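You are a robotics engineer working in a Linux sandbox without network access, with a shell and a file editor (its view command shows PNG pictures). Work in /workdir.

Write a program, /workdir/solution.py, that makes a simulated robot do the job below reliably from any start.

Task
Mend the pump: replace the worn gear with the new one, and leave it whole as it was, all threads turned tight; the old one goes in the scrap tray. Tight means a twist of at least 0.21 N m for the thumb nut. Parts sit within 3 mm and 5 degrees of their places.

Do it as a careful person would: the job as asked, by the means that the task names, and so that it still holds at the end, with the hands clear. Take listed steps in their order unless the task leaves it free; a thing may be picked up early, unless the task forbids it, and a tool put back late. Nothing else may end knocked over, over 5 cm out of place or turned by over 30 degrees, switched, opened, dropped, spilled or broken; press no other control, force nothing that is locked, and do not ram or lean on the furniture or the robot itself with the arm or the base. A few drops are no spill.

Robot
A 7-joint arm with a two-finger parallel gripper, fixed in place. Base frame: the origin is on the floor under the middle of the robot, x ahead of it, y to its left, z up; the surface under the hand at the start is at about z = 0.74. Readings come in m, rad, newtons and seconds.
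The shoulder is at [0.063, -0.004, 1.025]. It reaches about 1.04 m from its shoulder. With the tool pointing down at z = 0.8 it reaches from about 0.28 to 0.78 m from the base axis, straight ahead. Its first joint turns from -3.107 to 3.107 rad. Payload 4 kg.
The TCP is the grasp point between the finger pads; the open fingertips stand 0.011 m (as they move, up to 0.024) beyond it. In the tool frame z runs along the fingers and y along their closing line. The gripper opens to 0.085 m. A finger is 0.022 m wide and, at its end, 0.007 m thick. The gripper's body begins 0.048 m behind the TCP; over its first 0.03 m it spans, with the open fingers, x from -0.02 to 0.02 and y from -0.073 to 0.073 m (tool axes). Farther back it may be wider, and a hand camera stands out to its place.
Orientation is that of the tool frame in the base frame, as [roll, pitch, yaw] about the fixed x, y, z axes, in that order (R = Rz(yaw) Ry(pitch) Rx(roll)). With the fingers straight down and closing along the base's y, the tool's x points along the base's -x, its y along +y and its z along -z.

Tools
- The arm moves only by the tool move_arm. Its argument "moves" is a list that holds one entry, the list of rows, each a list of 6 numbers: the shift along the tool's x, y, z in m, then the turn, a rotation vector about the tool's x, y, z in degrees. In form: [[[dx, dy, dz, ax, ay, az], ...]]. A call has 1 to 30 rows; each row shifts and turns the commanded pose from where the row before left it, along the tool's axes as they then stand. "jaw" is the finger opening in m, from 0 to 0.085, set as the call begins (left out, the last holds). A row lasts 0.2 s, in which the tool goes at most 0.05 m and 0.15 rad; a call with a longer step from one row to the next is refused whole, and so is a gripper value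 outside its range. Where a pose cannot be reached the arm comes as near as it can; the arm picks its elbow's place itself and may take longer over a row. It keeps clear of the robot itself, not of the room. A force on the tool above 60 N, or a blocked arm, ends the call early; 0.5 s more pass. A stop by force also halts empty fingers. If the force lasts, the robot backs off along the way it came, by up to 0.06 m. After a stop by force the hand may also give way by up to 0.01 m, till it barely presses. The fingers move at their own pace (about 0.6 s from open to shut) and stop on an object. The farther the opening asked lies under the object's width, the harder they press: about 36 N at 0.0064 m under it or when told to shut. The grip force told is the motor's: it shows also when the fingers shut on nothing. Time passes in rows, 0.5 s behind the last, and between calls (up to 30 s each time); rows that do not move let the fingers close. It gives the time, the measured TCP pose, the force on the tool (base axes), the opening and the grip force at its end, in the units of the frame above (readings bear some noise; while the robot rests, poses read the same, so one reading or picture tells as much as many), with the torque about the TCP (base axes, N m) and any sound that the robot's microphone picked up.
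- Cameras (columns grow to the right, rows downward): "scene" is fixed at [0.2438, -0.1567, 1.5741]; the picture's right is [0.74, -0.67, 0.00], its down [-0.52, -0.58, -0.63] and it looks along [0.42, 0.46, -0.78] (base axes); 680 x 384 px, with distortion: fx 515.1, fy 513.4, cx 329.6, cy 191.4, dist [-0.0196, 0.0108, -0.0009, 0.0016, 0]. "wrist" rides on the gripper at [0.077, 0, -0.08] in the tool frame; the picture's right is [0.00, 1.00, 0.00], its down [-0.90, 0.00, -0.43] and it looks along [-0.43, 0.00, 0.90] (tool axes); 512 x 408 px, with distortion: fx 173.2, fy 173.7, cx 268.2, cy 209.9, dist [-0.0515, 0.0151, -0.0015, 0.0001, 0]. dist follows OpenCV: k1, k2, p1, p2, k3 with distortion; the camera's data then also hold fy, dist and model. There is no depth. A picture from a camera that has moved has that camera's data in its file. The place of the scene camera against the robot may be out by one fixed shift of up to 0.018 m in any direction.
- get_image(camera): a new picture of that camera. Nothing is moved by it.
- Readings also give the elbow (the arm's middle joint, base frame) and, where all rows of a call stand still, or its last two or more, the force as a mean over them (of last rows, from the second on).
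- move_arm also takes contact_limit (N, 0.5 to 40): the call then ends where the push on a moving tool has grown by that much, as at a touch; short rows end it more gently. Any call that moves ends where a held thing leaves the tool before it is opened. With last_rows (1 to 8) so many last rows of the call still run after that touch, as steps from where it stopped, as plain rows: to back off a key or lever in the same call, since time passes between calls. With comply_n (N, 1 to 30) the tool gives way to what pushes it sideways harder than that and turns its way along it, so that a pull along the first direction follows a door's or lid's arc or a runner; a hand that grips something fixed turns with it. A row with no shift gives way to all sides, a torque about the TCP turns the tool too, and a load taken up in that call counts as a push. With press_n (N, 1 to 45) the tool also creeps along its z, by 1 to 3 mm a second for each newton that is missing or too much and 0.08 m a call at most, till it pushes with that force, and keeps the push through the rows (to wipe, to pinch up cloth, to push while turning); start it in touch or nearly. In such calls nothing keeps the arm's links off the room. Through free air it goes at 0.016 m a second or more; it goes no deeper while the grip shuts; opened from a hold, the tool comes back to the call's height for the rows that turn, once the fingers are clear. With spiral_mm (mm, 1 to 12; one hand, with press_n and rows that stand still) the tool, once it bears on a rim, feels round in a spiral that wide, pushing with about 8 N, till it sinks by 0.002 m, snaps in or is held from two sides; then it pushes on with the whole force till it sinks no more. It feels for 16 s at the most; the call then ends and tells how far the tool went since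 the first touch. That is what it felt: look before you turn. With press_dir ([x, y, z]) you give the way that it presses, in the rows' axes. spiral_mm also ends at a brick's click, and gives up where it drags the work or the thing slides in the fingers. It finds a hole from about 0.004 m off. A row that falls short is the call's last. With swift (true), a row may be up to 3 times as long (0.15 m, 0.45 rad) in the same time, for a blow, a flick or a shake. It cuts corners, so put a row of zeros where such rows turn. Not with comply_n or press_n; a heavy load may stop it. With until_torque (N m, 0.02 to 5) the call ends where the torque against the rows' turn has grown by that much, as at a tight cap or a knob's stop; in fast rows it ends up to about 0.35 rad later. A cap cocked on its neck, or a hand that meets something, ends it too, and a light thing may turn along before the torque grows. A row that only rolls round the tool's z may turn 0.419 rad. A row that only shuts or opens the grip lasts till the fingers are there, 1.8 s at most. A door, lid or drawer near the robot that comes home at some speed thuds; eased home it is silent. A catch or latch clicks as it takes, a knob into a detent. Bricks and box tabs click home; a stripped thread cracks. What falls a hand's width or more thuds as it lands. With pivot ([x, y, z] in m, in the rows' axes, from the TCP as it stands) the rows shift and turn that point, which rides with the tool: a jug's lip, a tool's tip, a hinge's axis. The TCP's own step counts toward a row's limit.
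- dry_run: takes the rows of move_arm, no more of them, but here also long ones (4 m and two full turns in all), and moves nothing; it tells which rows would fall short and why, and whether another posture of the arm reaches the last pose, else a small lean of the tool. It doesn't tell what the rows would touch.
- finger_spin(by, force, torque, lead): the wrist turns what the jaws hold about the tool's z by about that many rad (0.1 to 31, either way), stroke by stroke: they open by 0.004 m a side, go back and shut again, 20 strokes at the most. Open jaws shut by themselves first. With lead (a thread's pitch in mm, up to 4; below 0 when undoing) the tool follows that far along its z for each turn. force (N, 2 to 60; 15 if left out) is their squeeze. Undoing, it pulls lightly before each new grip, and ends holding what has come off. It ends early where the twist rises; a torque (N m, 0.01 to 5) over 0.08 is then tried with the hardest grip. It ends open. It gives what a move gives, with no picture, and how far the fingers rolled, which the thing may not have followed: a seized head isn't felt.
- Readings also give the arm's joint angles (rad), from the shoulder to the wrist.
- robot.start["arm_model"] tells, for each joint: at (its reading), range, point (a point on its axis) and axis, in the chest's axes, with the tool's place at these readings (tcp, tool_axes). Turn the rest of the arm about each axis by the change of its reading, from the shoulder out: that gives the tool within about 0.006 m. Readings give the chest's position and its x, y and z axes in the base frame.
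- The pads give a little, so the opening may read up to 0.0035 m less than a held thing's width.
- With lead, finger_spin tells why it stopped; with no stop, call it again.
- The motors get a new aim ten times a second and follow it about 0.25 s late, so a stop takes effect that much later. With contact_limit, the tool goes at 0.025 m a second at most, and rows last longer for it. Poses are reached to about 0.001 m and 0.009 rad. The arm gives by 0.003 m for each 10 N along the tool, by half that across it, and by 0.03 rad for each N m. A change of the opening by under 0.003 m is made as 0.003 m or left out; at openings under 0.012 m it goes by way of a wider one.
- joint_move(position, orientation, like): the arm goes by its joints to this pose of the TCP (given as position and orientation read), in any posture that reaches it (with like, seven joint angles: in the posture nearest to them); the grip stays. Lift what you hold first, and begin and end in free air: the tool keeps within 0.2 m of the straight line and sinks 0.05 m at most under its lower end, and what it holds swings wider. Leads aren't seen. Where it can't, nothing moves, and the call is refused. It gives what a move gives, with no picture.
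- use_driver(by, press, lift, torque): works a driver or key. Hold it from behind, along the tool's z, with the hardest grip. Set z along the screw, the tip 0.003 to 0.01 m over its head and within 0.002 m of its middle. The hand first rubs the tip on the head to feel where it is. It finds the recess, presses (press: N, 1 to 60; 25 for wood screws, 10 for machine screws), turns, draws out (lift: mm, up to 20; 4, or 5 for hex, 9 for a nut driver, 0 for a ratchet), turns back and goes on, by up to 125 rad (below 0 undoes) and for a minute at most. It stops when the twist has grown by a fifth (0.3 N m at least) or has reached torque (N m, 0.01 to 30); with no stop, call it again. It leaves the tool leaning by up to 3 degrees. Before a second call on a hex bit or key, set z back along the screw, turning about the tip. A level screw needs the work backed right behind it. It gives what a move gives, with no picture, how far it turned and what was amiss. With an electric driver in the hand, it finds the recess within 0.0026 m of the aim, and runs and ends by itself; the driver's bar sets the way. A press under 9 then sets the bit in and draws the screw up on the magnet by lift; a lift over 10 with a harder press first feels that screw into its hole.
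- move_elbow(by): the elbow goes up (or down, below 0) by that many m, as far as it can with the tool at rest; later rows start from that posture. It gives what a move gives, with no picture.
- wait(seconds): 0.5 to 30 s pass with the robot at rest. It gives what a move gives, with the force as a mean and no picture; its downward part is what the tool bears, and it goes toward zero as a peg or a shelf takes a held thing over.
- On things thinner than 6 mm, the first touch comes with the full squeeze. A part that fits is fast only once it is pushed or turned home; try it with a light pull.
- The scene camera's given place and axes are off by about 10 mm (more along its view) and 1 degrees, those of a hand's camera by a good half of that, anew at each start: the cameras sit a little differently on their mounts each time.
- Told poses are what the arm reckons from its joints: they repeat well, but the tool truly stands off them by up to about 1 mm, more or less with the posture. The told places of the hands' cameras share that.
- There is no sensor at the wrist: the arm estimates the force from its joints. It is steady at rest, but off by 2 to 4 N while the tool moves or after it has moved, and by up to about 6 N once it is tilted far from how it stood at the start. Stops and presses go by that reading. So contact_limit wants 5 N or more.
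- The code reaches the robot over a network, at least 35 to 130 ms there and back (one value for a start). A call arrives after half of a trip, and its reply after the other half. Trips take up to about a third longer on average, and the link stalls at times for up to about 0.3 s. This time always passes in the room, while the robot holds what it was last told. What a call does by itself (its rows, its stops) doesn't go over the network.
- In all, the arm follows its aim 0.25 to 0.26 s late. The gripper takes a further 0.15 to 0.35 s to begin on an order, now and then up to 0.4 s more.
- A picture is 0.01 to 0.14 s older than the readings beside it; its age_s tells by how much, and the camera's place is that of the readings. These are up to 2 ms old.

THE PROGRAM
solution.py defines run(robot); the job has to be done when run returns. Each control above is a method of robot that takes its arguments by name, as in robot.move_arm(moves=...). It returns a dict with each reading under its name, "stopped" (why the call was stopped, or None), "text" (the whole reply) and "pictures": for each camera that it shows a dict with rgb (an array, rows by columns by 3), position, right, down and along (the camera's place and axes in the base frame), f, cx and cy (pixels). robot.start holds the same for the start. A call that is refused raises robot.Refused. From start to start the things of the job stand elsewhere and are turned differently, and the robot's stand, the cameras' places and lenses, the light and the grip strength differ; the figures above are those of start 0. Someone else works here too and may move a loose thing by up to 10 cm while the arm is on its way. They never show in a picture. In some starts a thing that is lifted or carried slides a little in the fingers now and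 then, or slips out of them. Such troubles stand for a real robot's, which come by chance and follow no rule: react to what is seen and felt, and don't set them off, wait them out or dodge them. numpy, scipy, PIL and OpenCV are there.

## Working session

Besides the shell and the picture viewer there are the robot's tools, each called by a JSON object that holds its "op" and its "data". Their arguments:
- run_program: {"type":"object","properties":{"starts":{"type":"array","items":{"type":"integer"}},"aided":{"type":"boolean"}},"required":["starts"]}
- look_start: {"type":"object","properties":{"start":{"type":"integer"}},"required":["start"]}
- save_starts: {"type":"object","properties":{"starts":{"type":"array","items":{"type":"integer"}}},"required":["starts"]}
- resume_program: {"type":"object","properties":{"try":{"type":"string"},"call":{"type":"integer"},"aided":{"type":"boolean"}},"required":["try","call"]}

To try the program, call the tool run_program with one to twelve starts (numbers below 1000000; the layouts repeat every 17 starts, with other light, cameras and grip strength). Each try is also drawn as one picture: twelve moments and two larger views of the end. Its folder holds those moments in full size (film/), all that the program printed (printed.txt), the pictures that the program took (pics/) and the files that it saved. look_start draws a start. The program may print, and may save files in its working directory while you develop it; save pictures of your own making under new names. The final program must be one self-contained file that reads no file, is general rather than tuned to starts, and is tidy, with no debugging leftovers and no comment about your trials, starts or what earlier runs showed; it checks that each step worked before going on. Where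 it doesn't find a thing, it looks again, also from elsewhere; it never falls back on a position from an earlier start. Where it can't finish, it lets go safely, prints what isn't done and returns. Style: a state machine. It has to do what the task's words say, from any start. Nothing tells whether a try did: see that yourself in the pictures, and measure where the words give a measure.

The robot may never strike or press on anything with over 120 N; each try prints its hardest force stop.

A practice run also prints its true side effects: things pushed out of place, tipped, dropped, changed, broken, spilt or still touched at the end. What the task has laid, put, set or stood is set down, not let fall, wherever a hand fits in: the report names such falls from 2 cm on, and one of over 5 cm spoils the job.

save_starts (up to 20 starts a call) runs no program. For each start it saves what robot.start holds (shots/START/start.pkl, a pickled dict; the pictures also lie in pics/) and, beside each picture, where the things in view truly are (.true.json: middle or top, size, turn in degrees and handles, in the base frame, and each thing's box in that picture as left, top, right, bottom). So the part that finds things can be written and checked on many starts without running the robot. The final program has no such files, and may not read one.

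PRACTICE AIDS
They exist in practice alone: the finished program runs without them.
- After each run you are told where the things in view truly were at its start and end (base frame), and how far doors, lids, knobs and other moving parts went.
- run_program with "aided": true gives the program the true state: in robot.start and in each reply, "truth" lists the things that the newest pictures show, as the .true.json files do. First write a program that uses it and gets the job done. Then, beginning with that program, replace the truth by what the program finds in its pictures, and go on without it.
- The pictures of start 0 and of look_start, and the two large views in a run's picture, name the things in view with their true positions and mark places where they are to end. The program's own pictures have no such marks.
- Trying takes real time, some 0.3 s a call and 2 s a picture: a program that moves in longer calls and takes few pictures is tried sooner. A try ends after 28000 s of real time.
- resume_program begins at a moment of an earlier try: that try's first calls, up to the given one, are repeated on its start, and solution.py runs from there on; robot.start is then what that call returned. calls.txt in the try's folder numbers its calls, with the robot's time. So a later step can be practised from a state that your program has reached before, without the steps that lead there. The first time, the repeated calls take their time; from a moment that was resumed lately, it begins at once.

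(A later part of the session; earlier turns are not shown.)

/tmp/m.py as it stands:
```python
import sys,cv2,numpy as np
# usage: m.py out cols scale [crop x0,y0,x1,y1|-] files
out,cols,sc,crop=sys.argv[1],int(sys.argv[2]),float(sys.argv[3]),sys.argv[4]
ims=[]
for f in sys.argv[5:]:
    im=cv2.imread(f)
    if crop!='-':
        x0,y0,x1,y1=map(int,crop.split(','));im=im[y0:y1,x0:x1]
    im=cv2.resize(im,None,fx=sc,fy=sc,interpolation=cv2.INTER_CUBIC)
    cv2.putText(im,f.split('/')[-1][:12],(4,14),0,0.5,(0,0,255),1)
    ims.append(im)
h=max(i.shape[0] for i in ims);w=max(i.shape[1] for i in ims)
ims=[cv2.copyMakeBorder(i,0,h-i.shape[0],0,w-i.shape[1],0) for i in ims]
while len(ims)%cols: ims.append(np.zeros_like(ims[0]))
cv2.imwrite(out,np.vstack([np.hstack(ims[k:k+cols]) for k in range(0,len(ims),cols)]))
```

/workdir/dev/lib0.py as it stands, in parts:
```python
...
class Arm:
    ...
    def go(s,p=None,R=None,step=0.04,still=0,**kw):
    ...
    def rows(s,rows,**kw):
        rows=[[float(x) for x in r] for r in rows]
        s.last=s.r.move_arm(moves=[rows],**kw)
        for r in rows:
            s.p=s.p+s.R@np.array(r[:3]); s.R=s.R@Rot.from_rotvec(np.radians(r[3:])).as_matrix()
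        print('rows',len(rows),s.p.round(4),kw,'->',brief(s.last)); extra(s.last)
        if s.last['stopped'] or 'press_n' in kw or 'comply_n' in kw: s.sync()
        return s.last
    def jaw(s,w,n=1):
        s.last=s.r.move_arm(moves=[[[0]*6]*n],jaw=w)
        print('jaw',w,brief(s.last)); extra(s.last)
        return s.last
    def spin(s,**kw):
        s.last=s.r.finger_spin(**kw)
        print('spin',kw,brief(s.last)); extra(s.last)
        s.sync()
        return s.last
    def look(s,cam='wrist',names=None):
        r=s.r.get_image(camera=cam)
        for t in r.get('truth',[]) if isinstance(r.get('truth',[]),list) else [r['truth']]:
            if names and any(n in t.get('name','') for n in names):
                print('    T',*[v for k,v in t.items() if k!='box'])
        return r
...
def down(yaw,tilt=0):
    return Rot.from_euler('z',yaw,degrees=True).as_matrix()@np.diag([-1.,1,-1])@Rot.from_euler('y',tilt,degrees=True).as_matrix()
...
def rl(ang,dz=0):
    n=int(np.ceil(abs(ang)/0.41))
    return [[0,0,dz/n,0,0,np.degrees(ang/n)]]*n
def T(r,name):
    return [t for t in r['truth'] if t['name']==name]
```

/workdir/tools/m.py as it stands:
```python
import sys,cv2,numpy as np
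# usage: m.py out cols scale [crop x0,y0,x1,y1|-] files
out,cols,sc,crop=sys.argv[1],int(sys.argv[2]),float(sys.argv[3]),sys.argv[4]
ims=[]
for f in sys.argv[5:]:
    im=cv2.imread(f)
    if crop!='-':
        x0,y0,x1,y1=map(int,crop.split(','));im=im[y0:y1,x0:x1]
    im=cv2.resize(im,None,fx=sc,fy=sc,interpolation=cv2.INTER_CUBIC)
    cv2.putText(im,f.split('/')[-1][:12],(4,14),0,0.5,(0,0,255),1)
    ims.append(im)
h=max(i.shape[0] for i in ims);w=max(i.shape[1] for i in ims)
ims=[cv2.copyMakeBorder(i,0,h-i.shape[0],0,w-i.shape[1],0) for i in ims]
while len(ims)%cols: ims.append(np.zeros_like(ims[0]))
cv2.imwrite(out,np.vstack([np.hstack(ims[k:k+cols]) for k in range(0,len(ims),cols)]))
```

{"op": "resume_program", "data": {"try": "runs/010_start0", "call": 116, "aided": true}}

```text
start 0: the program ran to its end; ended at 466 s after 45 calls; force stops 0; side effects: mp nut is still touched; picture: runs/011_start0/film.png
truly, at the start (base frame, m): new gear middle [0.671, 0.121, 0.765], turned 166.0 degrees; pump gasket middle [0.61, 0.25, 0.791], turned -90.0 degrees; pump cover middle [0.61, 0.25, 0.797], turned -90.0 degrees; thumb nut middle [0.61, 0.304, 0.817], turned -90.0 degrees; thumb nut middle [0.61, 0.196, 0.817], turned -90.0 degrees; scrap tray top [0.7, 0.01, 0.744], turned -90.0 degrees; leaflet middle [0.808, 0.342, 0.873], turned -90.0 degrees
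truly, at the end (base frame, m): steel gear middle [0.61, 0.267, 0.779], turned -91.0 degrees; new gear middle [0.61, 0.233, 0.779], turned -180.0 degrees; pump gasket middle [0.61, 0.251, 0.791], turned -90.0 degrees; pump cover middle [0.481, 0.243, 0.751], turned -90.0 degrees; thumb nut middle [0.502, 0.35, 0.749], turned 76.0 degrees; thumb nut middle [0.61, 0.196, 0.825], turned -102.0 degrees; worn gear middle [0.701, 0.01, 0.769], turned -72.0 degrees; scrap tray top [0.7, 0.01, 0.744], turned -90.0 degrees; scrap tray middle [0.7, 0.01, 0.752], turned -90.0 degrees; leaflet middle [0.808, 0.342, 0.873], turned -90.0 degrees
4, 1.6] M=[0.05, 0.19, -0.09] w=0.0273 g=36.0 st=stopped in row 8: the force on the tool changed by as much as was asked; the commanded pose now lies on the row's line, as far along as the tool got
    | stopped in row 8: the force on the tool changed by as much as was asked; the commanded pose now lies on the row's line, as far along as the tool got
    T thumb nut [0.502, 0.35, 0.749] [0.028, 0.028, 0.019] 76.0 0 [0.74, 0.759]
    T thumb nut [0.611, 0.197, 0.83] [0.028, 0.028, 0.019] -102.0 1 [0.82, 0.84]
go [0.6105 0.1971 0.8625] {} -> [69] q7=-1.84 t=458.3 p=[0.6099, 0.1979, 0.8626] o=[-3.133, 0.002, -1.569] F=[0.5, 0.1, -0.7] M=[-0.13, 0.03, -0.07] w=0.0273 g=35.6 st=None
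go [0.611 0.196 0.86 ] {} -> [70] q7=-1.838 t=459.2 p=[0.6113, 0.1968, 0.8599] o=[-3.133, 0.002, -1.569] F=[-0.3, -0.3, -0.1] M=[-0.04, -0.05, -0.03] w=0.0273 g=35.7 st=None
go [0.611 0.196 0.835] {'contact_limit': 6} -> [72] q7=-1.834 t=461.4 p=[0.6107, 0.1966, 0.8503] o=[-3.133, 0.0, -1.569] F=[-0.1, 0.6, 3.0] M=[-0.22, 0.12, 0.09] w=0.0273 g=35.9 st=stopped in row 8: the force on the tool changed by as much as was asked; the commanded pose now lies on the row's line, as far along as the tool got
    | stopped in row 8: the force on the tool changed by as much as was asked; the commanded pose now lies on the row's line, as far along as the tool got
    T thumb nut [0.502, 0.35, 0.749] [0.028, 0.028, 0.019] 76.0 0 [0.74, 0.759]
    T thumb nut [0.611, 0.196, 0.83] [0.028, 0.028, 0.019] -102.0 1 [0.82, 0.84]
go [0.6107 0.1966 0.8623] {} -> [73] q7=-1.836 t=462.3 p=[0.6111, 0.1967, 0.8617] o=[-3.133, 0.0, -1.569] F=[-2.0, 0.6, 1.2] M=[-0.17, -0.25, 0.09] w=0.0273 g=35.7 st=None
go [0.61  0.196 0.86 ] {} -> [74] q7=-1.834 t=463.4 p=[0.6107, 0.196, 0.8602] o=[-3.133, 0.002, -1.569] F=[-1.6, 1.2, 1.1] M=[-0.25, -0.17, 0.03] w=0.0273 g=36.2 st=None
go [0.61  0.196 0.835] {'contact_limit': 6} -> [76] q7=-1.833 t=466.2 p=[0.6096, 0.1964, 0.8455] o=[-3.131, 0.0, -1.569] F=[-0.7, -0.7, 0.9] M=[0.11, -0.09, 0.15] w=0.0273 g=36.1 st=stopped in row 11: the force on the tool changed by as much as was asked; the commanded pose now lies on the row's line, as far along as the tool got
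    | stopped in row 11: the force on the tool changed by as much as was asked; the commanded pose now lies on the row's line, as far along as the tool got
    T thumb nut [0.502, 0.35, 0.749] [0.028, 0.028, 0.019] 76.0 0 [0.74, 0.759]
    T thumb nut [0.61, 0.196, 0.825] [0.028, 0.028, 0.019] -102.0 0 [0.815, 0.834]
```

```bash
cd /workdir; grep -v '|' runs/011_start0/printed.txt | grep -v '0.502, 0.35,' | cut -c1-190 | head -40;python3 tools/m.py view/a.png 4 2.2 190,170,350,330 $(ls runs/011_start0/pics/*wrist.png | tail -11)
```

```text
jaw 0.03 [29] q7=-1.703 t=417.0 p=[0.6098, 0.2335, 0.8123] o=[3.14, 0.002, -1.327] F=[-1.3, 0.0, 1.0] M=[0.07, -0.11, 0.05] w=0.0297 g=0.1 st=None
go [0.61   0.2335 0.87  ] {} -> [30] q7=-1.703 t=418.0 p=[0.61, 0.2333, 0.8701] o=[-3.141, 0.002, -1.327] F=[-0.8, 0.2, -1.3] M=[-0.09, -0.01, 0.05] w=0.0297 g=0.0 st=None
go [0.5    0.2505 0.87  ] {'jaw': 0.075} -> [31] q7=-2.019 t=419.1 p=[0.4991, 0.2495, 0.8703] o=[-3.134, 0.0, -1.569] F=[0.1, 0.9, -0.1] M=[-0.14, 0.04, 0.04] w=0.0756 g=0.0 st=None
go [0.5    0.2505 0.8   ] {} -> [32] q7=-2.0 t=420.3 p=[0.4989, 0.2501, 0.8001] o=[-3.14, 0.0, -1.567] F=[-0.4, -0.8, 0.7] M=[0.08, -0.02, 0.05] w=0.0756 g=0.1 st=None
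go [0.5    0.2505 0.767 ] {} -> [34] q7=-2.004 t=421.3 p=[0.4973, 0.2504, 0.7741] o=[3.126, 0.0, -1.565] F=[-4.6, -1.7, 16.0] M=[0.04, 0.65, 0.0] w=0.078 g=7.8 st=None
jaw 0 [36] q7=-2.012 t=423.5 p=[0.5011, 0.2509, 0.77] o=[-3.135, 0.0, -1.569] F=[-0.5, -1.2, 1.6] M=[0.09, -0.01, 0.04] w=0.0269 g=23.1 st=stopped in row 1: the held thing left the tool; the
go [0.5    0.2505 0.865 ] {} -> [37] q7=-2.019 t=425.4 p=[0.501, 0.251, 0.8674] o=[-3.135, 0.0, -1.569] F=[-2.2, -1.8, 0.9] M=[0.3, -0.31, 0.02] w=0.0269 g=23.1 st=None
go [0.61  0.25  0.865] {} -> [39] q7=-1.932 t=427.7 p=[0.6107, 0.2504, 0.8692] o=[-3.135, 0.0, -1.569] F=[-1.7, 0.1, -0.7] M=[0.07, -0.22, 0.04] w=0.0269 g=22.7 st=None
    T pump cover [0.481, 0.243, 0.751] [0.136, 0.056, 0.022] -90.0 0 [0.74, 0.762]
go [0.61  0.25  0.808] {'contact_limit': 8} -> [42] q7=-1.937 t=431.3 p=[0.6117, 0.2506, 0.8116] o=[-3.135, 0.0, -1.569] F=[-1.3, -0.9, 1.1] M=[0.08, -0.11, 0.09] w=0.0269 g=23.0 st=None
    T pump gasket [0.61, 0.251, 0.791] [0.172, 0.056, 0.018] -90.0 0 [0.782, 0.8]
    T pump cover [0.481, 0.243, 0.751] [0.136, 0.056, 0.022] -90.0 0 [0.74, 0.762]
jaw 0.075 [43] q7=-1.937 t=433.0 p=[0.6112, 0.2504, 0.8117] o=[-3.133, 0.002, -1.569] F=[-1.5, 0.7, -1.4] M=[-0.11, -0.19, 0.06] w=0.0756 g=0.0 st=None
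go [0.61 0.25 0.87] {} -> [44] q7=-1.941 t=433.9 p=[0.6105, 0.2506, 0.875] o=[-3.131, 0.002, -1.569] F=[-0.1, -1.8, -0.6] M=[0.2, -0.01, 0.16] w=0.0756 g=0.1 st=None
go [0.501 0.149 0.87 ] {'jaw': 0.045} -> [45] q7=-1.824 t=435.4 p=[0.5016, 0.1491, 0.8733] o=[-3.129, 0.002, -1.571] F=[-1.6, -0.4, 0.3] M=[-0.03, -0.25, 0.1] w=0.0448 g=0.1 st=None
go [0.501 0.149 0.8  ] {} -> [45] q7=-1.805 t=436.7 p=[0.5028, 0.1498, 0.8032] o=[-3.133, 0.0, -1.569] F=[-0.7, -0.1, 1.6] M=[-0.07, 0.03, 0.11] w=0.0448 g=0.0 st=None
    T thumb nut [0.501, 0.149, 0.749] [0.028, 0.028, 0.019] -100.0 0 [0.74, 0.759]
go [0.501 0.149 0.767] {} -> [47] q7=-1.815 t=437.7 p=[0.5025, 0.1491, 0.7699] o=[-3.133, 0.0, -1.569] F=[-1.6, -0.7, 0.5] M=[0.16, -0.21, 0.05] w=0.0448 g=0.1 st=None
jaw 0 [48] q7=-1.815 t=439.4 p=[0.5024, 0.1492, 0.7701] o=[-3.133, 0.002, -1.569] F=[-1.5, -0.7, 0.6] M=[0.16, -0.2, 0.05] w=0.0276 g=35.9 st=None
go [0.501 0.149 0.865] {} -> [49] q7=-1.826 t=440.7 p=[0.5025, 0.1493, 0.8687] o=[-3.133, 0.0, -1.569] F=[0.8, -2.4, -0.8] M=[0.24, 0.15, 0.04] w=0.0273 g=35.9 st=None
go [0.61  0.196 0.865] {} -> [50] q7=-1.843 t=442.0 p=[0.6112, 0.1962, 0.8686] o=[-3.133, 0.002, -1.569] F=[-2.0, -0.7, 1.6] M=[0.16, -0.31, 0.03] w=0.0273 g=35.7 st=None
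    T thumb nut [0.611, 0.196, 0.848] [0.028, 0.028, 0.019] -102.0 1 [0.838, 0.858]
go [0.614 0.196 0.86 ] {} -> [52] q7=-1.843 t=443.0 p=[0.6146, 0.1967, 0.8637] o=[-3.133, 0.002, -1.569] F=[-0.8, 0.9, 1.0] M=[-0.16, -0.1, 0.07] w=0.0273 g=35.9 st=None
go [0.614 0.196 0.835] {'contact_limit': 6} -> [54] q7=-1.84 t=445.6 p=[0.6151, 0.1966, 0.8521] o=[-3.133, 0.0, -1.569] F=[0.0, 0.0, 1.3] M=[-0.06, 0.0, 0.08] w=0.0273 g=35.6 st=stopped in r
    T thumb nut [0.615, 0.196, 0.831] [0.028, 0.028, 0.019] -102.0 1 [0.822, 0.841]
go [0.6151 0.1966 0.8641] {} -> [56] q7=-1.841 t=446.4 p=[0.6148, 0.1967, 0.8632] o=[-3.131, 0.002, -1.569] F=[1.0, -1.2, -0.2] M=[0.24, 0.07, 0.02] w=0.0273 g=35.5 st=None
go [0.613 0.196 0.86 ] {} -> [57] q7=-1.84 t=447.4 p=[0.613, 0.196, 0.8597] o=[-3.133, 0.002, -1.569] F=[-0.5, -1.1, 0.7] M=[0.18, -0.15, -0.03] w=0.0273 g=35.7 st=None
go [0.613 0.196 0.835] {'contact_limit': 6} -> [59] q7=-1.838 t=449.4 p=[0.6133, 0.196, 0.852] o=[-3.133, 0.0, -1.569] F=[-0.9, 0.2, 0.9] M=[-0.07, -0.13, 0.04] w=0.0273 g=35.7 st=stopped in
    T thumb nut [0.614, 0.196, 0.831] [0.028, 0.028, 0.019] -102.0 1 [0.822, 0.841]
go [0.6133 0.196  0.864 ] {} -> [61] q7=-1.84 t=450.3 p=[0.6126, 0.1959, 0.8643] o=[-3.131, 0.002, -1.569] F=[-1.0, -1.1, 0.5] M=[0.15, -0.1, 0.07] w=0.0273 g=36.1 st=None
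go [0.612 0.196 0.86 ] {} -> [61] q7=-1.84 t=451.2 p=[0.6115, 0.196, 0.8596] o=[-3.133, 0.002, -1.569] F=[-1.3, -1.1, 1.2] M=[0.15, -0.16, 0.01] w=0.0273 g=35.8 st=None
go [0.612 0.196 0.835] {'contact_limit': 6} -> [63] q7=-1.836 t=453.4 p=[0.6115, 0.1961, 0.8511] o=[-3.133, 0.0, -1.569] F=[-1.8, 0.3, 1.6] M=[-0.09, -0.08, 0.02] w=0.0273 g=36.5 st=stopped 
    T thumb nut [0.612, 0.196, 0.831] [0.028, 0.028, 0.019] -102.0 1 [0.821, 0.84]
go [0.6115 0.1961 0.8631] {} -> [65] q7=-1.838 t=454.2 p=[0.6115, 0.1961, 0.8632] o=[-3.133, 0.0, -1.569] F=[-0.9, -0.5, 0.1] M=[0.05, -0.07, -0.07] w=0.0273 g=35.8 st=None
go [0.61  0.198 0.86 ] {} -> [66] q7=-1.841 t=455.1 p=[0.6107, 0.198, 0.8601] o=[-3.133, 0.0, -1.569] F=[0.7, -1.6, 0.7] M=[0.27, 0.13, -0.07] w=0.0273 g=36.0 st=None
go [0.61  0.198 0.835] {'contact_limit': 6} -> [67] q7=-1.838 t=457.4 p=[0.6105, 0.1971, 0.8505] o=[-3.133, 0.0, -1.569] F=[0.6, -0.4, 1.6] M=[0.05, 0.19, -0.09] w=0.0273 g=36.0 st=stopped i
    T thumb nut [0.611, 0.197, 0.83] [0.028, 0.028, 0.019] -102.0 1 [0.82, 0.84]
go [0.6105 0.1971 0.8625] {} -> [69] q7=-1.84 t=458.3 p=[0.6099, 0.1979, 0.8626] o=[-3.133, 0.002, -1.569] F=[0.5, 0.1, -0.7] M=[-0.13, 0.03, -0.07] w=0.0273 g=35.6 st=None
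go [0.611 0.196 0.86 ] {} -> [70] q7=-1.838 t=459.2 p=[0.6113, 0.1968, 0.8599] o=[-3.133, 0.002, -1.569] F=[-0.3, -0.3, -0.1] M=[-0.04, -0.05, -0.03] w=0.0273 g=35.7 st=None
go [0.611 0.196 0.835] {'contact_limit': 6} -> [72] q7=-1.834 t=461.4 p=[0.6107, 0.1966, 0.8503] o=[-3.133, 0.0, -1.569] F=[-0.1, 0.6, 3.0] M=[-0.22, 0.12, 0.09] w=0.0273 g=35.9 st=stopped i
```

View /workdir/view/a.png

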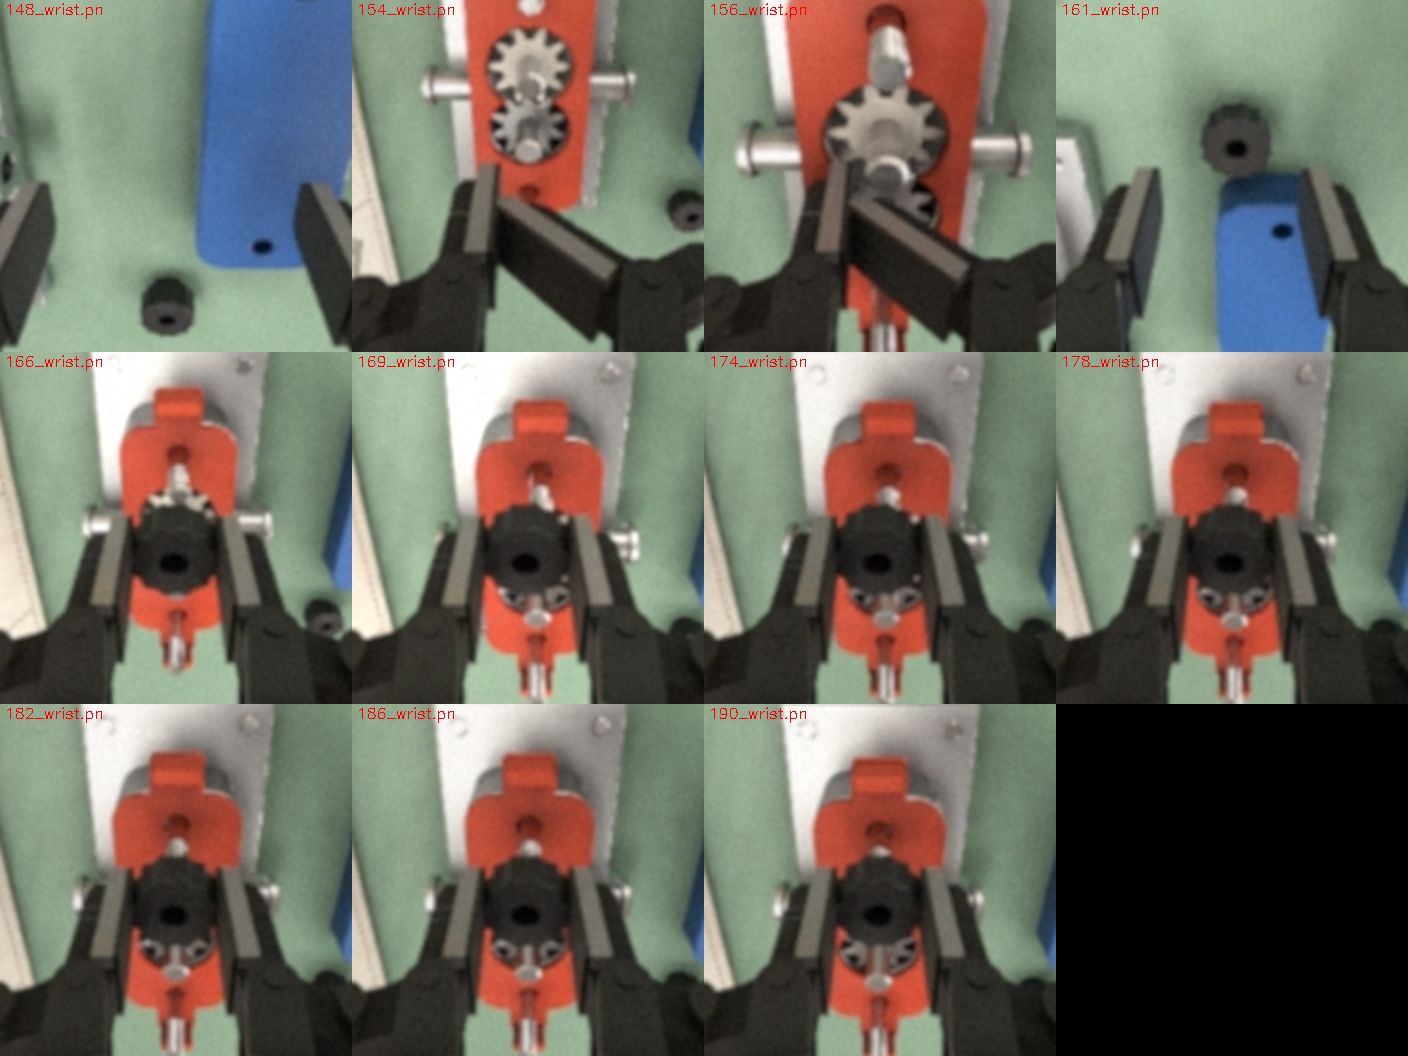

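```bash
cd /workdir; cat dev/lib0.py > solution.py; cat >> solution.py <<'E'
def run(robot):
    a=Arm(robot)
    a.jaw(0.03)
    a.go([0.61,0.2335,0.87])
    a.look(names=['cover'])
    a.go([0.5,0.2505,0.87],down(90),jaw=0.08)
    a.look(names=['cover'])
    a.go([0.5,0.2505,0.80],still=1)
    c=T(a.look(names=['cover']),'pump cover')[0]
    x,y=c['centre'][:2]
    a.go([x,y,0.80],down(c['yaw']+180),still=1)
    a.look(names=['cover'])
    a.go([x,y,0.767],still=1)
    a.jaw(0)
    a.go([x,y,0.865])
    a.go([0.612,0.2515,0.865],down(90),still=2)
    a.look(names=['cover'])
    a.go([0.612,0.2515,0.808],contact_limit=6,step=0.004)
    a.look(names=['cover','gasket'])
    if a.p[2]>0.816:
        a.rows([Z]*5,press_n=10,spiral_mm=4)
        a.look(names=['cover','gasket'])
    if a.p[2]>0.816:
        a.go([a.p[0],a.p[1],0.808],contact_limit=8,step=0.004)
        a.look(names=['cover','gasket'])
    if a.p[2]>0.816: return
    a.jaw(0.075)
    a.go([0.61,0.25,0.87],down(90))
    a.go([0.501,0.149,0.87],jaw=0.045)
    a.go([0.501,0.149,0.80],still=1)
    c=min(T(a.look(names=['nut']),'thumb nut'),key=lambda t:t['centre'][1])
    x,y=c['centre'][:2]
    a.go([x,y,0.80],still=1)
    a.go([x,y,0.767],still=1)
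    a.jaw(0)
    a.go([x,y,0.865])
    a.go([0.612,0.197,0.86],still=1)
    a.go([0.612,0.197,0.835],contact_limit=6,step=0.002)
    a.look(names=['nut'])
    a.rows([Z]*5,press_n=6,spiral_mm=4)
    a.look(names=['nut'])
E
```

```text
(no output)
```

{"op": "resume_program", "data": {"try": "runs/010_start0", "call": 116, "aided": true}}

```text
start 0: the program ran to its end; ended at 435 s after 20 calls; force stops 0; side effects: mp cover is still touched; picture: runs/012_start0/film.png
truly, at the start (base frame, m): new gear middle [0.671, 0.121, 0.765], turned 166.0 degrees; pump gasket middle [0.61, 0.25, 0.791], turned -90.0 degrees; pump cover middle [0.61, 0.25, 0.797], turned -90.0 degrees; thumb nut middle [0.61, 0.304, 0.817], turned -90.0 degrees; thumb nut middle [0.61, 0.196, 0.817], turned -90.0 degrees; scrap tray top [0.7, 0.01, 0.744], turned -90.0 degrees; leaflet middle [0.808, 0.342, 0.873], turned -90.0 degrees
truly, at the end (base frame, m): pump gasket middle [0.61, 0.251, 0.791], turned -90.0 degrees; pump cover middle [0.61, 0.251, 0.797], turned -90.0 degrees; thumb nut middle [0.502, 0.35, 0.749], turned 76.0 degrees; thumb nut middle [0.501, 0.149, 0.749], turned -100.0 degrees; worn gear middle [0.701, 0.01, 0.769], turned -72.0 degrees; scrap tray top [0.7, 0.01, 0.744], turned -90.0 degrees; leaflet middle [0.808, 0.342, 0.873], turned -90.0 degrees; scrap tray middle [0.7, 0.01, 0.752], turned -90.0 degrees
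2.02, -0.54, 0.66]
go [0.461 0.242 0.865] {} -> [11] q7=-2.053 t=425.9 p=[0.4606, 0.242, 0.8654] o=[-3.141, 0.0, -1.585] F=[-0.8, -0.6, -3.4] M=[0.06, -0.1, 0.01] w=0.056 g=36.1 st=None
go [0.612  0.2515 0.865 ] {} -> [12] q7=-1.948 t=427.7 p=[0.6111, 0.2514, 0.8649] o=[3.138, -0.002, -1.574] F=[-1.5, 0.4, -1.9] M=[-0.11, -0.12, 0.08] w=0.056 g=35.7 st=None
    | mean force: [-0.73, 0.03, -1.54]
    T pump cover [0.611, 0.25, 0.846] [0.136, 0.056, 0.022] -90.0 0 [0.834, 0.857]
go [0.612  0.2515 0.808 ] {'contact_limit': 6} -> [16] q7=-1.943 t=430.4 p=[0.6108, 0.2512, 0.8329] o=[3.138, -0.002, -1.574] F=[-0.9, -1.1, 0.2] M=[0.04, 0.14, 0.07] w=0.056 g=36.3 st=stopped in row 10: the force on the tool changed by as much as was asked; the commanded pose now lies on the row's line, as far along as the tool got
    | stopped in row 10: the force on the tool changed by as much as was asked; the commanded pose now lies on the row's line, as far along as the tool got
    T pump gasket [0.61, 0.251, 0.791] [0.172, 0.056, 0.018] -90.0 0 [0.782, 0.8]
    T pump cover [0.611, 0.25, 0.813] [0.136, 0.056, 0.022] -90.0 0 [0.802, 0.824]
rows 5 [0.6108 0.2512 0.8329] {'press_n': 10, 'spiral_mm': 4} -> [22] q7=-1.937 t=433.2 p=[0.6101, 0.2512, 0.8162] o=[3.14, -0.002, -1.571] F=[-1.7, 0.5, -1.1] M=[-0.01, -0.18, 0.12] w=0.056 g=35.7 st=stopped in row 5: it sank and bears again, or is held from two sides; the commanded pose is now the measured one
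    | mean force: [-2.69, -0.94, 3.87]
    | the tool went since the first touch: [-0.0006, 0.0004, -0.0159]
    | stopped in row 5: it sank and bears again, or is held from two sides; the commanded pose is now the measured one
    T pump gasket [0.61, 0.251, 0.791] [0.172, 0.056, 0.018] -90.0 0 [0.782, 0.8]
    T pump cover [0.61, 0.251, 0.797] [0.136, 0.056, 0.022] -90.0 0 [0.786, 0.808]
go [0.6101 0.2512 0.808 ] {'contact_limit': 8} -> [25] q7=-1.937 t=434.5 p=[0.6103, 0.2513, 0.8162] o=[3.14, -0.002, -1.571] F=[-1.4, -0.4, -0.9] M=[0.11, -0.16, 0.13] w=0.056 g=35.5 st=stopped in row 3: the force on the tool changed by as much as was asked; the commanded pose now lies on the row's line, as far along as the tool got
    | stopped in row 3: the force on the tool changed by as much as was asked; the commanded pose now lies on the row's line, as far along as the tool got
    T pump gasket [0.61, 0.251, 0.791] [0.172, 0.056, 0.018] -90.0 0 [0.782, 0.8]
    T pump cover [0.61, 0.251, 0.797] [0.136, 0.056, 0.022] -90.0 0 [0.786, 0.808]
```

```bash
cd /workdir; grep -v '0.502, 0.35,' runs/012_start0/printed.txt | cut -c1-190 | head -32; tail -1 runs/012_start0/calls.txt
```

```text
jaw 0.03 [2] q7=-1.703 t=417.0 p=[0.6099, 0.2333, 0.8122] o=[3.14, 0.002, -1.326] F=[-1.3, 0.0, 1.0] M=[0.07, -0.11, 0.05] w=0.0297 g=0.0 st=None
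    | mean force: [-1.23, -0.15, 1.21]
go [0.61   0.2335 0.87  ] {} -> [2] q7=-1.703 t=418.0 p=[0.6088, 0.2334, 0.87] o=[3.141, 0.002, -1.326] F=[-1.0, -0.1, -1.6] M=[-0.06, -0.02, 0.04] w=0.0297 g=0.0 st=None
    T pump cover [0.5, 0.251, 0.751] [0.136, 0.056, 0.022] -90.0 0 [0.74, 0.762]
go [0.5    0.2505 0.87  ] {'jaw': 0.08} -> [4] q7=-2.019 t=419.7 p=[0.4991, 0.2505, 0.87] o=[-3.138, 0.0, -1.569] F=[-0.4, -0.1, -0.7] M=[-0.03, -0.05, 0.02] w=0.0805 g=0.0 st=None
    T pump cover [0.5, 0.251, 0.751] [0.136, 0.056, 0.022] -90.0 0 [0.74, 0.762]
go [0.5    0.2505 0.8   ] {} -> [6] q7=-2.002 t=420.9 p=[0.4992, 0.2503, 0.7997] o=[-3.14, 0.0, -1.569] F=[-0.7, -2.5, 1.1] M=[0.33, -0.06, 0.1] w=0.0805 g=0.1 st=None
    T pump cover [0.461, 0.242, 0.751] [0.136, 0.056, 0.022] -91.0 0 [0.74, 0.762]
go [0.461 0.242 0.8  ] {} -> [7] q7=-2.054 t=421.9 p=[0.4604, 0.2421, 0.7998] o=[-3.138, 0.0, -1.587] F=[0.8, -1.3, 1.5] M=[0.11, 0.14, 0.01] w=0.0805 g=0.1 st=None
    T pump cover [0.461, 0.242, 0.751] [0.136, 0.056, 0.022] -91.0 0 [0.74, 0.762]
go [0.461 0.242 0.767] {} -> [8] q7=-2.044 t=422.9 p=[0.4601, 0.2424, 0.7671] o=[-3.14, 0.0, -1.587] F=[-2.2, -1.0, 1.1] M=[0.13, -0.3, 0.06] w=0.0805 g=0.1 st=None
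jaw 0 [10] q7=-2.039 t=424.8 p=[0.4604, 0.2417, 0.7672] o=[3.14, 0.0, -1.585] F=[-2.4, -1.4, -1.0] M=[0.0, -0.28, 0.06] w=0.056 g=36.2 st=None
    | mean force: [-2.02, -0.54, 0.66]
go [0.461 0.242 0.865] {} -> [11] q7=-2.053 t=425.9 p=[0.4606, 0.242, 0.8654] o=[-3.141, 0.0, -1.585] F=[-0.8, -0.6, -3.4] M=[0.06, -0.1, 0.01] w=0.056 g=36.1 st=None
go [0.612  0.2515 0.865 ] {} -> [12] q7=-1.948 t=427.7 p=[0.6111, 0.2514, 0.8649] o=[3.138, -0.002, -1.574] F=[-1.5, 0.4, -1.9] M=[-0.11, -0.12, 0.08] w=0.056 g=35.7 st=None
    | mean force: [-0.73, 0.03, -1.54]
    T pump cover [0.611, 0.25, 0.846] [0.136, 0.056, 0.022] -90.0 0 [0.834, 0.857]
go [0.612  0.2515 0.808 ] {'contact_limit': 6} -> [16] q7=-1.943 t=430.4 p=[0.6108, 0.2512, 0.8329] o=[3.138, -0.002, -1.574] F=[-0.9, -1.1, 0.2] M=[0.04, 0.14, 0.07] w=0.056 g=36.3 st=stopp
    | stopped in row 10: the force on the tool changed by as much as was asked; the commanded pose now lies on the row's line, as far along as the tool got
    T pump gasket [0.61, 0.251, 0.791] [0.172, 0.056, 0.018] -90.0 0 [0.782, 0.8]
    T pump cover [0.611, 0.25, 0.813] [0.136, 0.056, 0.022] -90.0 0 [0.802, 0.824]
rows 5 [0.6108 0.2512 0.8329] {'press_n': 10, 'spiral_mm': 4} -> [22] q7=-1.937 t=433.2 p=[0.6101, 0.2512, 0.8162] o=[3.14, -0.002, -1.571] F=[-1.7, 0.5, -1.1] M=[-0.01, -0.18, 0.12] w=0.056
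    | mean force: [-2.69, -0.94, 3.87]
    | the tool went since the first touch: [-0.0006, 0.0004, -0.0159]
    | stopped in row 5: it sank and bears again, or is held from two sides; the commanded pose is now the measured one
    T pump gasket [0.61, 0.251, 0.791] [0.172, 0.056, 0.018] -90.0 0 [0.782, 0.8]
    T pump cover [0.61, 0.251, 0.797] [0.136, 0.056, 0.022] -90.0 0 [0.786, 0.808]
go [0.6101 0.2512 0.808 ] {'contact_limit': 8} -> [25] q7=-1.937 t=434.5 p=[0.6103, 0.2513, 0.8162] o=[3.14, -0.002, -1.571] F=[-1.4, -0.4, -0.9] M=[0.11, -0.16, 0.13] w=0.056 g=35.5 st=stop
    | stopped in row 3: the force on the tool changed by as much as was asked; the commanded pose now lies on the row's line, as far along as the tool got
    T pump gasket [0.61, 0.251, 0.791] [0.172, 0.056, 0.018] -90.0 0 [0.782, 0.8]
    T pump cover [0.61, 0.251, 0.797] [0.136, 0.056, 0.022] -90.0 0 [0.786, 0.808]
136 434.6 s get_image
```

```bash
cd /workdir; cat dev/lib0.py > solution.py; cat >> solution.py <<'E'
def run(robot):
    a=Arm(robot)
    a.jaw(0.075)
    a.go([0.61,0.25,0.87],down(90))
    a.go([0.501,0.149,0.87],jaw=0.045)
    a.go([0.501,0.149,0.80],still=1)
    c=min(T(a.look(),'thumb nut'),key=lambda t:t['centre'][1])
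    x,y=c['centre'][:2]
    a.go([x,y,0.80],still=1)
    a.go([x,y,0.767],still=1)
    a.jaw(0)
    a.go([x,y,0.865])
    a.go([0.612,0.197,0.86],still=1)
    a.go([0.612,0.197,0.835],contact_limit=6,step=0.002)
    a.look(names=['nut'])
    a.rows([Z]*5,press_n=6,spiral_mm=4)
    a.look(names=['nut'])
    a.rows(rl(-3.5),press_n=4)
    a.look(names=['nut'])
    a.rows(rl(5.2),press_n=5)
    a.look(names=['nut'])
    for k in range(7):
        a.rows([Z,Z,Z]+rl(-5.2),jaw=0.04)
        a.jaw(0)
        r=a.rows(rl(5.2,0.00125*5.2/6.283),until_torque=0.15)
        a.look(names=['nut'])
        if r['stopped']: break
E
```

```text
(no output)
```

{"op": "resume_program", "data": {"try": "runs/012_start0", "call": 136, "aided": true}}

```text
start 0: the program ran to its end; ended at 491 s after 26 calls; force stops 0; side effects: mp nut is still touched; picture: runs/013_start0/film.png
truly, at the start (base frame, m): new gear middle [0.671, 0.121, 0.765], turned 166.0 degrees; pump gasket middle [0.61, 0.25, 0.791], turned -90.0 degrees; pump cover middle [0.61, 0.25, 0.797], turned -90.0 degrees; thumb nut middle [0.61, 0.304, 0.817], turned -90.0 degrees; thumb nut middle [0.61, 0.196, 0.817], turned -90.0 degrees; scrap tray top [0.7, 0.01, 0.744], turned -90.0 degrees; leaflet middle [0.808, 0.342, 0.873], turned -90.0 degrees
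truly, at the end (base frame, m): pump gasket middle [0.61, 0.251, 0.791], turned -90.0 degrees; pump cover middle [0.611, 0.25, 0.797], turned -90.0 degrees; thumb nut middle [0.502, 0.35, 0.749], turned 76.0 degrees; thumb nut middle [0.61, 0.196, 0.823], turned -22.0 degrees; worn gear middle [0.701, 0.01, 0.769], turned -72.0 degrees; scrap tray top [0.7, 0.01, 0.744], turned -90.0 degrees; scrap tray middle [0.7, 0.01, 0.752], turned -90.0 degrees; leaflet middle [0.808, 0.342, 0.873], turned -90.0 degrees
mb nut [0.502, 0.35, 0.749] [0.028, 0.028, 0.019] 76.0 0 [0.74, 0.759]
    T thumb nut [0.61, 0.196, 0.825] [0.028, 0.028, 0.019] -101.0 0 [0.815, 0.834]
rows 9 [0.6099 0.1953 0.8419] {'press_n': 4} -> [51] q7=1.196 t=458.2 p=[0.6106, 0.1947, 0.8383] o=[-3.138, 0.002, 1.916] F=[-0.8, 0.9, 3.2] M=[-0.24, -0.11, -0.36] w=0.0276 g=35.0 st=None
    T thumb nut [0.502, 0.35, 0.749] [0.028, 0.028, 0.019] 76.0 0 [0.74, 0.759]
    T thumb nut [0.61, 0.196, 0.825] [0.028, 0.028, 0.019] -98.0 0 [0.815, 0.834]
rows 13 [0.6106 0.1947 0.8383] {'press_n': 5} -> [61] q7=-3.075 t=466.6 p=[0.612, 0.1962, 0.837] o=[3.14, 0.0, 3.02] F=[2.0, 1.9, 5.2] M=[0.04, -0.17, 0.06] w=0.0276 g=36.0 st=None
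    T thumb nut [0.502, 0.35, 0.749] [0.028, 0.028, 0.019] 76.0 0 [0.74, 0.759]
    T thumb nut [0.61, 0.196, 0.824] [0.028, 0.028, 0.019] -35.0 0 [0.814, 0.833]
rows 16 [0.612  0.1962 0.837 ] {'jaw': 0.04} -> [68] q7=0.988 t=473.5 p=[0.6107, 0.1949, 0.835] o=[-3.141, 0.0, 1.934] F=[-1.8, 1.0, 0.4] M=[-0.1, -0.27, -0.06] w=0.0399 g=0.1 st=None
jaw 0 [69] q7=0.986 t=474.6 p=[0.6102, 0.1959, 0.8347] o=[-3.141, 0.0, 1.932] F=[0.2, 2.5, 0.1] M=[-0.1, -0.11, 0.01] w=0.0276 g=36.0 st=None
    | mean force: [-0.51, 1.79, 0.18]
rows 13 [0.612  0.1962 0.836 ] {'until_torque': 0.15} -> [74] q7=-2.889 t=481.9 p=[0.6106, 0.1964, 0.8335] o=[3.142, -0.002, 3.011] F=[-2.3, -0.2, 1.4] M=[0.29, -0.36, 0.04] w=0.0276 g=35.4 st=None
    T thumb nut [0.502, 0.35, 0.749] [0.028, 0.028, 0.019] 76.0 0 [0.74, 0.759]
    T thumb nut [0.61, 0.196, 0.823] [0.028, 0.028, 0.019] 28.0 0 [0.813, 0.832]
rows 16 [0.612  0.1962 0.836 ] {'jaw': 0.04} -> [79] q7=1.011 t=487.9 p=[0.6106, 0.1949, 0.8333] o=[-3.136, -0.005, 1.929] F=[-1.1, -1.5, 0.6] M=[0.18, -0.16, -0.01] w=0.0399 g=0.0 st=None
jaw 0 [79] q7=1.011 t=489.0 p=[0.6105, 0.195, 0.8332] o=[-3.136, -0.005, 1.927] F=[-1.0, -1.4, 0.5] M=[0.14, -0.14, -0.01] w=0.0276 g=35.6 st=None
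    | mean force: [-1.09, -1.34, 0.54]
rows 13 [0.612  0.1962 0.8349] {'until_torque': 0.15} -> [81] q7=0.429 t=490.5 p=[0.6093, 0.1951, 0.833] o=[-3.135, 0.0, 1.047] F=[-0.7, -0.1, 0.0] M=[-0.07, -0.07, 0.02] w=0.0276 g=35.8 st=stopped in row 3: the torque grew by the amount asked; the commanded pose is now the measured one
    | stopped in row 3: the torque grew by the amount asked; the commanded pose is now the measured one
    T thumb nut [0.502, 0.35, 0.749] [0.028, 0.028, 0.019] 76.0 0 [0.74, 0.759]
    T thumb nut [0.61, 0.196, 0.823] [0.028, 0.028, 0.019] -22.0 0 [0.813, 0.832]
```

```bash
cd /workdir; grep -v '0.502, 0.35,' runs/013_start0/printed.txt | grep -v 'mean force' | cut -c1-200 | tail -n +9| head -52; tail -1 runs/013_start0/calls.txt
```

```text
go [0.612 0.197 0.86 ] {} -> [36] q7=-1.841 t=446.0 p=[0.6121, 0.1972, 0.8597] o=[-3.142, 0.0, -1.573] F=[-1.5, -1.1, 0.2] M=[0.16, -0.28, 0.17] w=0.0276 g=35.5 st=None
go [0.612 0.197 0.835] {'contact_limit': 6} -> [39] q7=-1.84 t=448.4 p=[0.6116, 0.1966, 0.8484] o=[-3.142, -0.002, -1.573] F=[-1.9, -1.3, 0.3] M=[0.09, -0.21, 0.0] w=0.0276 g=36.5 st=stopped in row 9:
    | stopped in row 9: the force on the tool changed by as much as was asked; the commanded pose now lies on the row's line, as far along as the tool got
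    T thumb nut [0.612, 0.198, 0.831] [0.028, 0.028, 0.019] -100.0 1 [0.821, 0.841]
rows 5 [0.6116 0.1966 0.8484] {'press_n': 6, 'spiral_mm': 4} -> [45] q7=-1.834 t=452.3 p=[0.6099, 0.1953, 0.8419] o=[3.138, 0.0, -1.572] F=[-1.7, -1.1, 0.8] M=[0.05, -0.22, 0.03] w=0.0273 g=35.2 st=st
    | the tool went since the first touch: [-0.0017, -0.0014, -0.0066]
    | stopped in row 5: it sank and bears again, or is held from two sides; the commanded pose is now the measured one
    T thumb nut [0.61, 0.196, 0.825] [0.028, 0.028, 0.019] -101.0 0 [0.815, 0.834]
rows 9 [0.6099 0.1953 0.8419] {'press_n': 4} -> [51] q7=1.196 t=458.2 p=[0.6106, 0.1947, 0.8383] o=[-3.138, 0.002, 1.916] F=[-0.8, 0.9, 3.2] M=[-0.24, -0.11, -0.36] w=0.0276 g=35.0 st=None
    T thumb nut [0.61, 0.196, 0.825] [0.028, 0.028, 0.019] -98.0 0 [0.815, 0.834]
rows 13 [0.6106 0.1947 0.8383] {'press_n': 5} -> [61] q7=-3.075 t=466.6 p=[0.612, 0.1962, 0.837] o=[3.14, 0.0, 3.02] F=[2.0, 1.9, 5.2] M=[0.04, -0.17, 0.06] w=0.0276 g=36.0 st=None
    T thumb nut [0.61, 0.196, 0.824] [0.028, 0.028, 0.019] -35.0 0 [0.814, 0.833]
rows 16 [0.612  0.1962 0.837 ] {'jaw': 0.04} -> [68] q7=0.988 t=473.5 p=[0.6107, 0.1949, 0.835] o=[-3.141, 0.0, 1.934] F=[-1.8, 1.0, 0.4] M=[-0.1, -0.27, -0.06] w=0.0399 g=0.1 st=None
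jaw 0 [69] q7=0.986 t=474.6 p=[0.6102, 0.1959, 0.8347] o=[-3.141, 0.0, 1.932] F=[0.2, 2.5, 0.1] M=[-0.1, -0.11, 0.01] w=0.0276 g=36.0 st=None
rows 13 [0.612  0.1962 0.836 ] {'until_torque': 0.15} -> [74] q7=-2.889 t=481.9 p=[0.6106, 0.1964, 0.8335] o=[3.142, -0.002, 3.011] F=[-2.3, -0.2, 1.4] M=[0.29, -0.36, 0.04] w=0.0276 g=35.4 st=None
    T thumb nut [0.61, 0.196, 0.823] [0.028, 0.028, 0.019] 28.0 0 [0.813, 0.832]
rows 16 [0.612  0.1962 0.836 ] {'jaw': 0.04} -> [79] q7=1.011 t=487.9 p=[0.6106, 0.1949, 0.8333] o=[-3.136, -0.005, 1.929] F=[-1.1, -1.5, 0.6] M=[0.18, -0.16, -0.01] w=0.0399 g=0.0 st=None
jaw 0 [79] q7=1.011 t=489.0 p=[0.6105, 0.195, 0.8332] o=[-3.136, -0.005, 1.927] F=[-1.0, -1.4, 0.5] M=[0.14, -0.14, -0.01] w=0.0276 g=35.6 st=None
rows 13 [0.612  0.1962 0.8349] {'until_torque': 0.15} -> [81] q7=0.429 t=490.5 p=[0.6093, 0.1951, 0.833] o=[-3.135, 0.0, 1.047] F=[-0.7, -0.1, 0.0] M=[-0.07, -0.07, 0.02] w=0.0276 g=35.8 st=stopped in
    | stopped in row 3: the torque grew by the amount asked; the commanded pose is now the measured one
    T thumb nut [0.61, 0.196, 0.823] [0.028, 0.028, 0.019] -22.0 0 [0.813, 0.832]
162 490.6 s get_image
```

```bash
cd /workdir; cat dev/lib0.py > solution.py; cat >> solution.py <<'E'
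def run(robot):
    a=Arm(robot)
    a.jaw(0.04)
    a.go([0.61,0.196,0.84])
    a.rows(rl(-0.9))
    for k in range(3):
        a.jaw(0)
        r=a.rows(rl(5.2,0.00125*5.2/6.283),until_torque=0.3)
        a.look(names=['nut'])
        if r['stopped']: break
        a.rows([Z,Z,Z]+rl(-5.2),jaw=0.04)
    for k in range(2):
        a.spin(by=12,lead=1.25,torque=0.3,force=30)
        a.look(names=['nut','cover'])
    a.jaw(0)
    for k in range(8):
        a.rows(rl(0.04)+[Z,Z])
    a.look(names=['nut','cover'])
    a.jaw(0.04,3)
E
```

```text
(no output)
```

{"op": "resume_program", "data": {"try": "runs/013_start0", "call": 162, "aided": true}}

```text
start 0: the program ran to its end; ended at 611 s after 30 calls; force stops 0; side effects: none; picture: runs/014_start0/film.png
truly, at the start (base frame, m): new gear middle [0.671, 0.121, 0.765], turned 166.0 degrees; pump gasket middle [0.61, 0.25, 0.791], turned -90.0 degrees; pump cover middle [0.61, 0.25, 0.797], turned -90.0 degrees; thumb nut middle [0.61, 0.304, 0.817], turned -90.0 degrees; thumb nut middle [0.61, 0.196, 0.817], turned -90.0 degrees; scrap tray top [0.7, 0.01, 0.744], turned -90.0 degrees; leaflet middle [0.808, 0.342, 0.873], turned -90.0 degrees
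truly, at the end (base frame, m): pump gasket middle [0.61, 0.251, 0.791], turned -90.0 degrees; pump cover middle [0.611, 0.25, 0.797], turned -90.0 degrees; thumb nut middle [0.502, 0.35, 0.749], turned 76.0 degrees; thumb nut middle [0.61, 0.196, 0.817], turned -158.0 degrees; worn gear middle [0.701, 0.01, 0.769], turned -72.0 degrees; scrap tray top [0.7, 0.01, 0.744], turned -90.0 degrees; scrap tray middle [0.7, 0.01, 0.752], turned -90.0 degrees; leaflet middle [0.808, 0.342, 0.873], turned -90.0 degrees
humb nut [0.502, 0.35, 0.749] [0.028, 0.028, 0.019] 76.0 0 [0.74, 0.759]
    T thumb nut [0.61, 0.196, 0.817] [0.028, 0.028, 0.019] -157.0 0 [0.808, 0.827]
jaw 0 [210] q7=-0.787 t=599.7 p=[0.6104, 0.1964, 0.8343] o=[-3.141, 0.021, -0.417] F=[-2.4, -1.6, 3.1] M=[0.15, -0.03, -0.12] w=0.0273 g=35.7 st=None
    | mean force: [-1.21, -1.23, 1.3]
rows 3 [0.6104 0.1964 0.8343] {} -> [213] q7=-0.806 t=600.8 p=[0.6105, 0.1963, 0.8343] o=[3.142, 0.021, -0.439] F=[-0.8, -0.8, 1.0] M=[0.05, -0.19, 0.63] w=0.0273 g=35.7 st=None
    | mean force: [-1.51, -1.29, 1.29]
rows 3 [0.6104 0.1964 0.8343] {} -> [216] q7=-0.841 t=602.0 p=[0.6106, 0.1963, 0.8343] o=[3.141, 0.021, -0.482] F=[0.4, -0.8, -0.4] M=[-0.14, 0.06, 0.51] w=0.0276 g=35.7 st=None
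    | mean force: [-0.87, -1.29, 0.21]
rows 3 [0.6104 0.1964 0.8343] {} -> [219] q7=-0.876 t=603.1 p=[0.6106, 0.1962, 0.8343] o=[-3.14, 0.019, -0.522] F=[2.5, -1.2, 0.2] M=[-0.22, 0.17, 0.44] w=0.0276 g=35.5 st=None
    | mean force: [1.15, -1.35, 0.5]
rows 3 [0.6104 0.1964 0.8343] {} -> [223] q7=-0.909 t=604.3 p=[0.6102, 0.1964, 0.8342] o=[-3.14, 0.019, -0.562] F=[0.9, 0.6, 0.4] M=[-0.07, 0.0, 0.48] w=0.0276 g=35.6 st=None
    | mean force: [0.57, 0.09, 0.68]
rows 3 [0.6104 0.1964 0.8343] {} -> [226] q7=-0.944 t=605.4 p=[0.6103, 0.1964, 0.8341] o=[3.142, 0.021, -0.604] F=[1.0, 0.2, 0.5] M=[-0.3, 0.14, 0.31] w=0.028 g=35.9 st=None
    | mean force: [-0.07, -0.44, 0.81]
rows 3 [0.6104 0.1964 0.8343] {} -> [230] q7=-0.979 t=606.7 p=[0.6103, 0.1964, 0.834] o=[3.138, 0.023, -0.646] F=[-1.2, -0.5, 1.2] M=[-0.02, -0.12, 0.26] w=0.028 g=35.7 st=None
    | mean force: [-0.36, -0.33, 0.56]
rows 3 [0.6104 0.1964 0.8343] {} -> [233] q7=-1.011 t=607.9 p=[0.6103, 0.1963, 0.8339] o=[3.14, 0.023, -0.684] F=[0.5, -0.4, 0.8] M=[0.09, -0.15, 0.35] w=0.028 g=36.0 st=None
    | mean force: [-0.21, -0.68, 1.17]
rows 3 [0.6104 0.1964 0.8343] {} -> [236] q7=-1.047 t=609.0 p=[0.6103, 0.1963, 0.8339] o=[-3.142, 0.024, -0.73] F=[-0.9, -0.3, 1.3] M=[-0.19, -0.07, 0.11] w=0.0276 g=35.7 st=None
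    | mean force: [-1.41, -0.62, 1.69]
    T pump cover [0.611, 0.25, 0.797] [0.136, 0.056, 0.022] -90.0 0 [0.786, 0.808]
    T thumb nut [0.502, 0.35, 0.749] [0.028, 0.028, 0.019] 76.0 0 [0.74, 0.759]
    T thumb nut [0.61, 0.196, 0.817] [0.028, 0.028, 0.019] -158.0 0 [0.808, 0.827]
jaw 0.04 [240] q7=-1.052 t=610.6 p=[0.6104, 0.1963, 0.8339] o=[3.133, 0.024, -0.731] F=[-1.4, -0.2, 0.5] M=[-0.04, -0.2, 0.02] w=0.0403 g=0.2 st=None
    | mean force: [-1.66, -0.28, 0.73]
```

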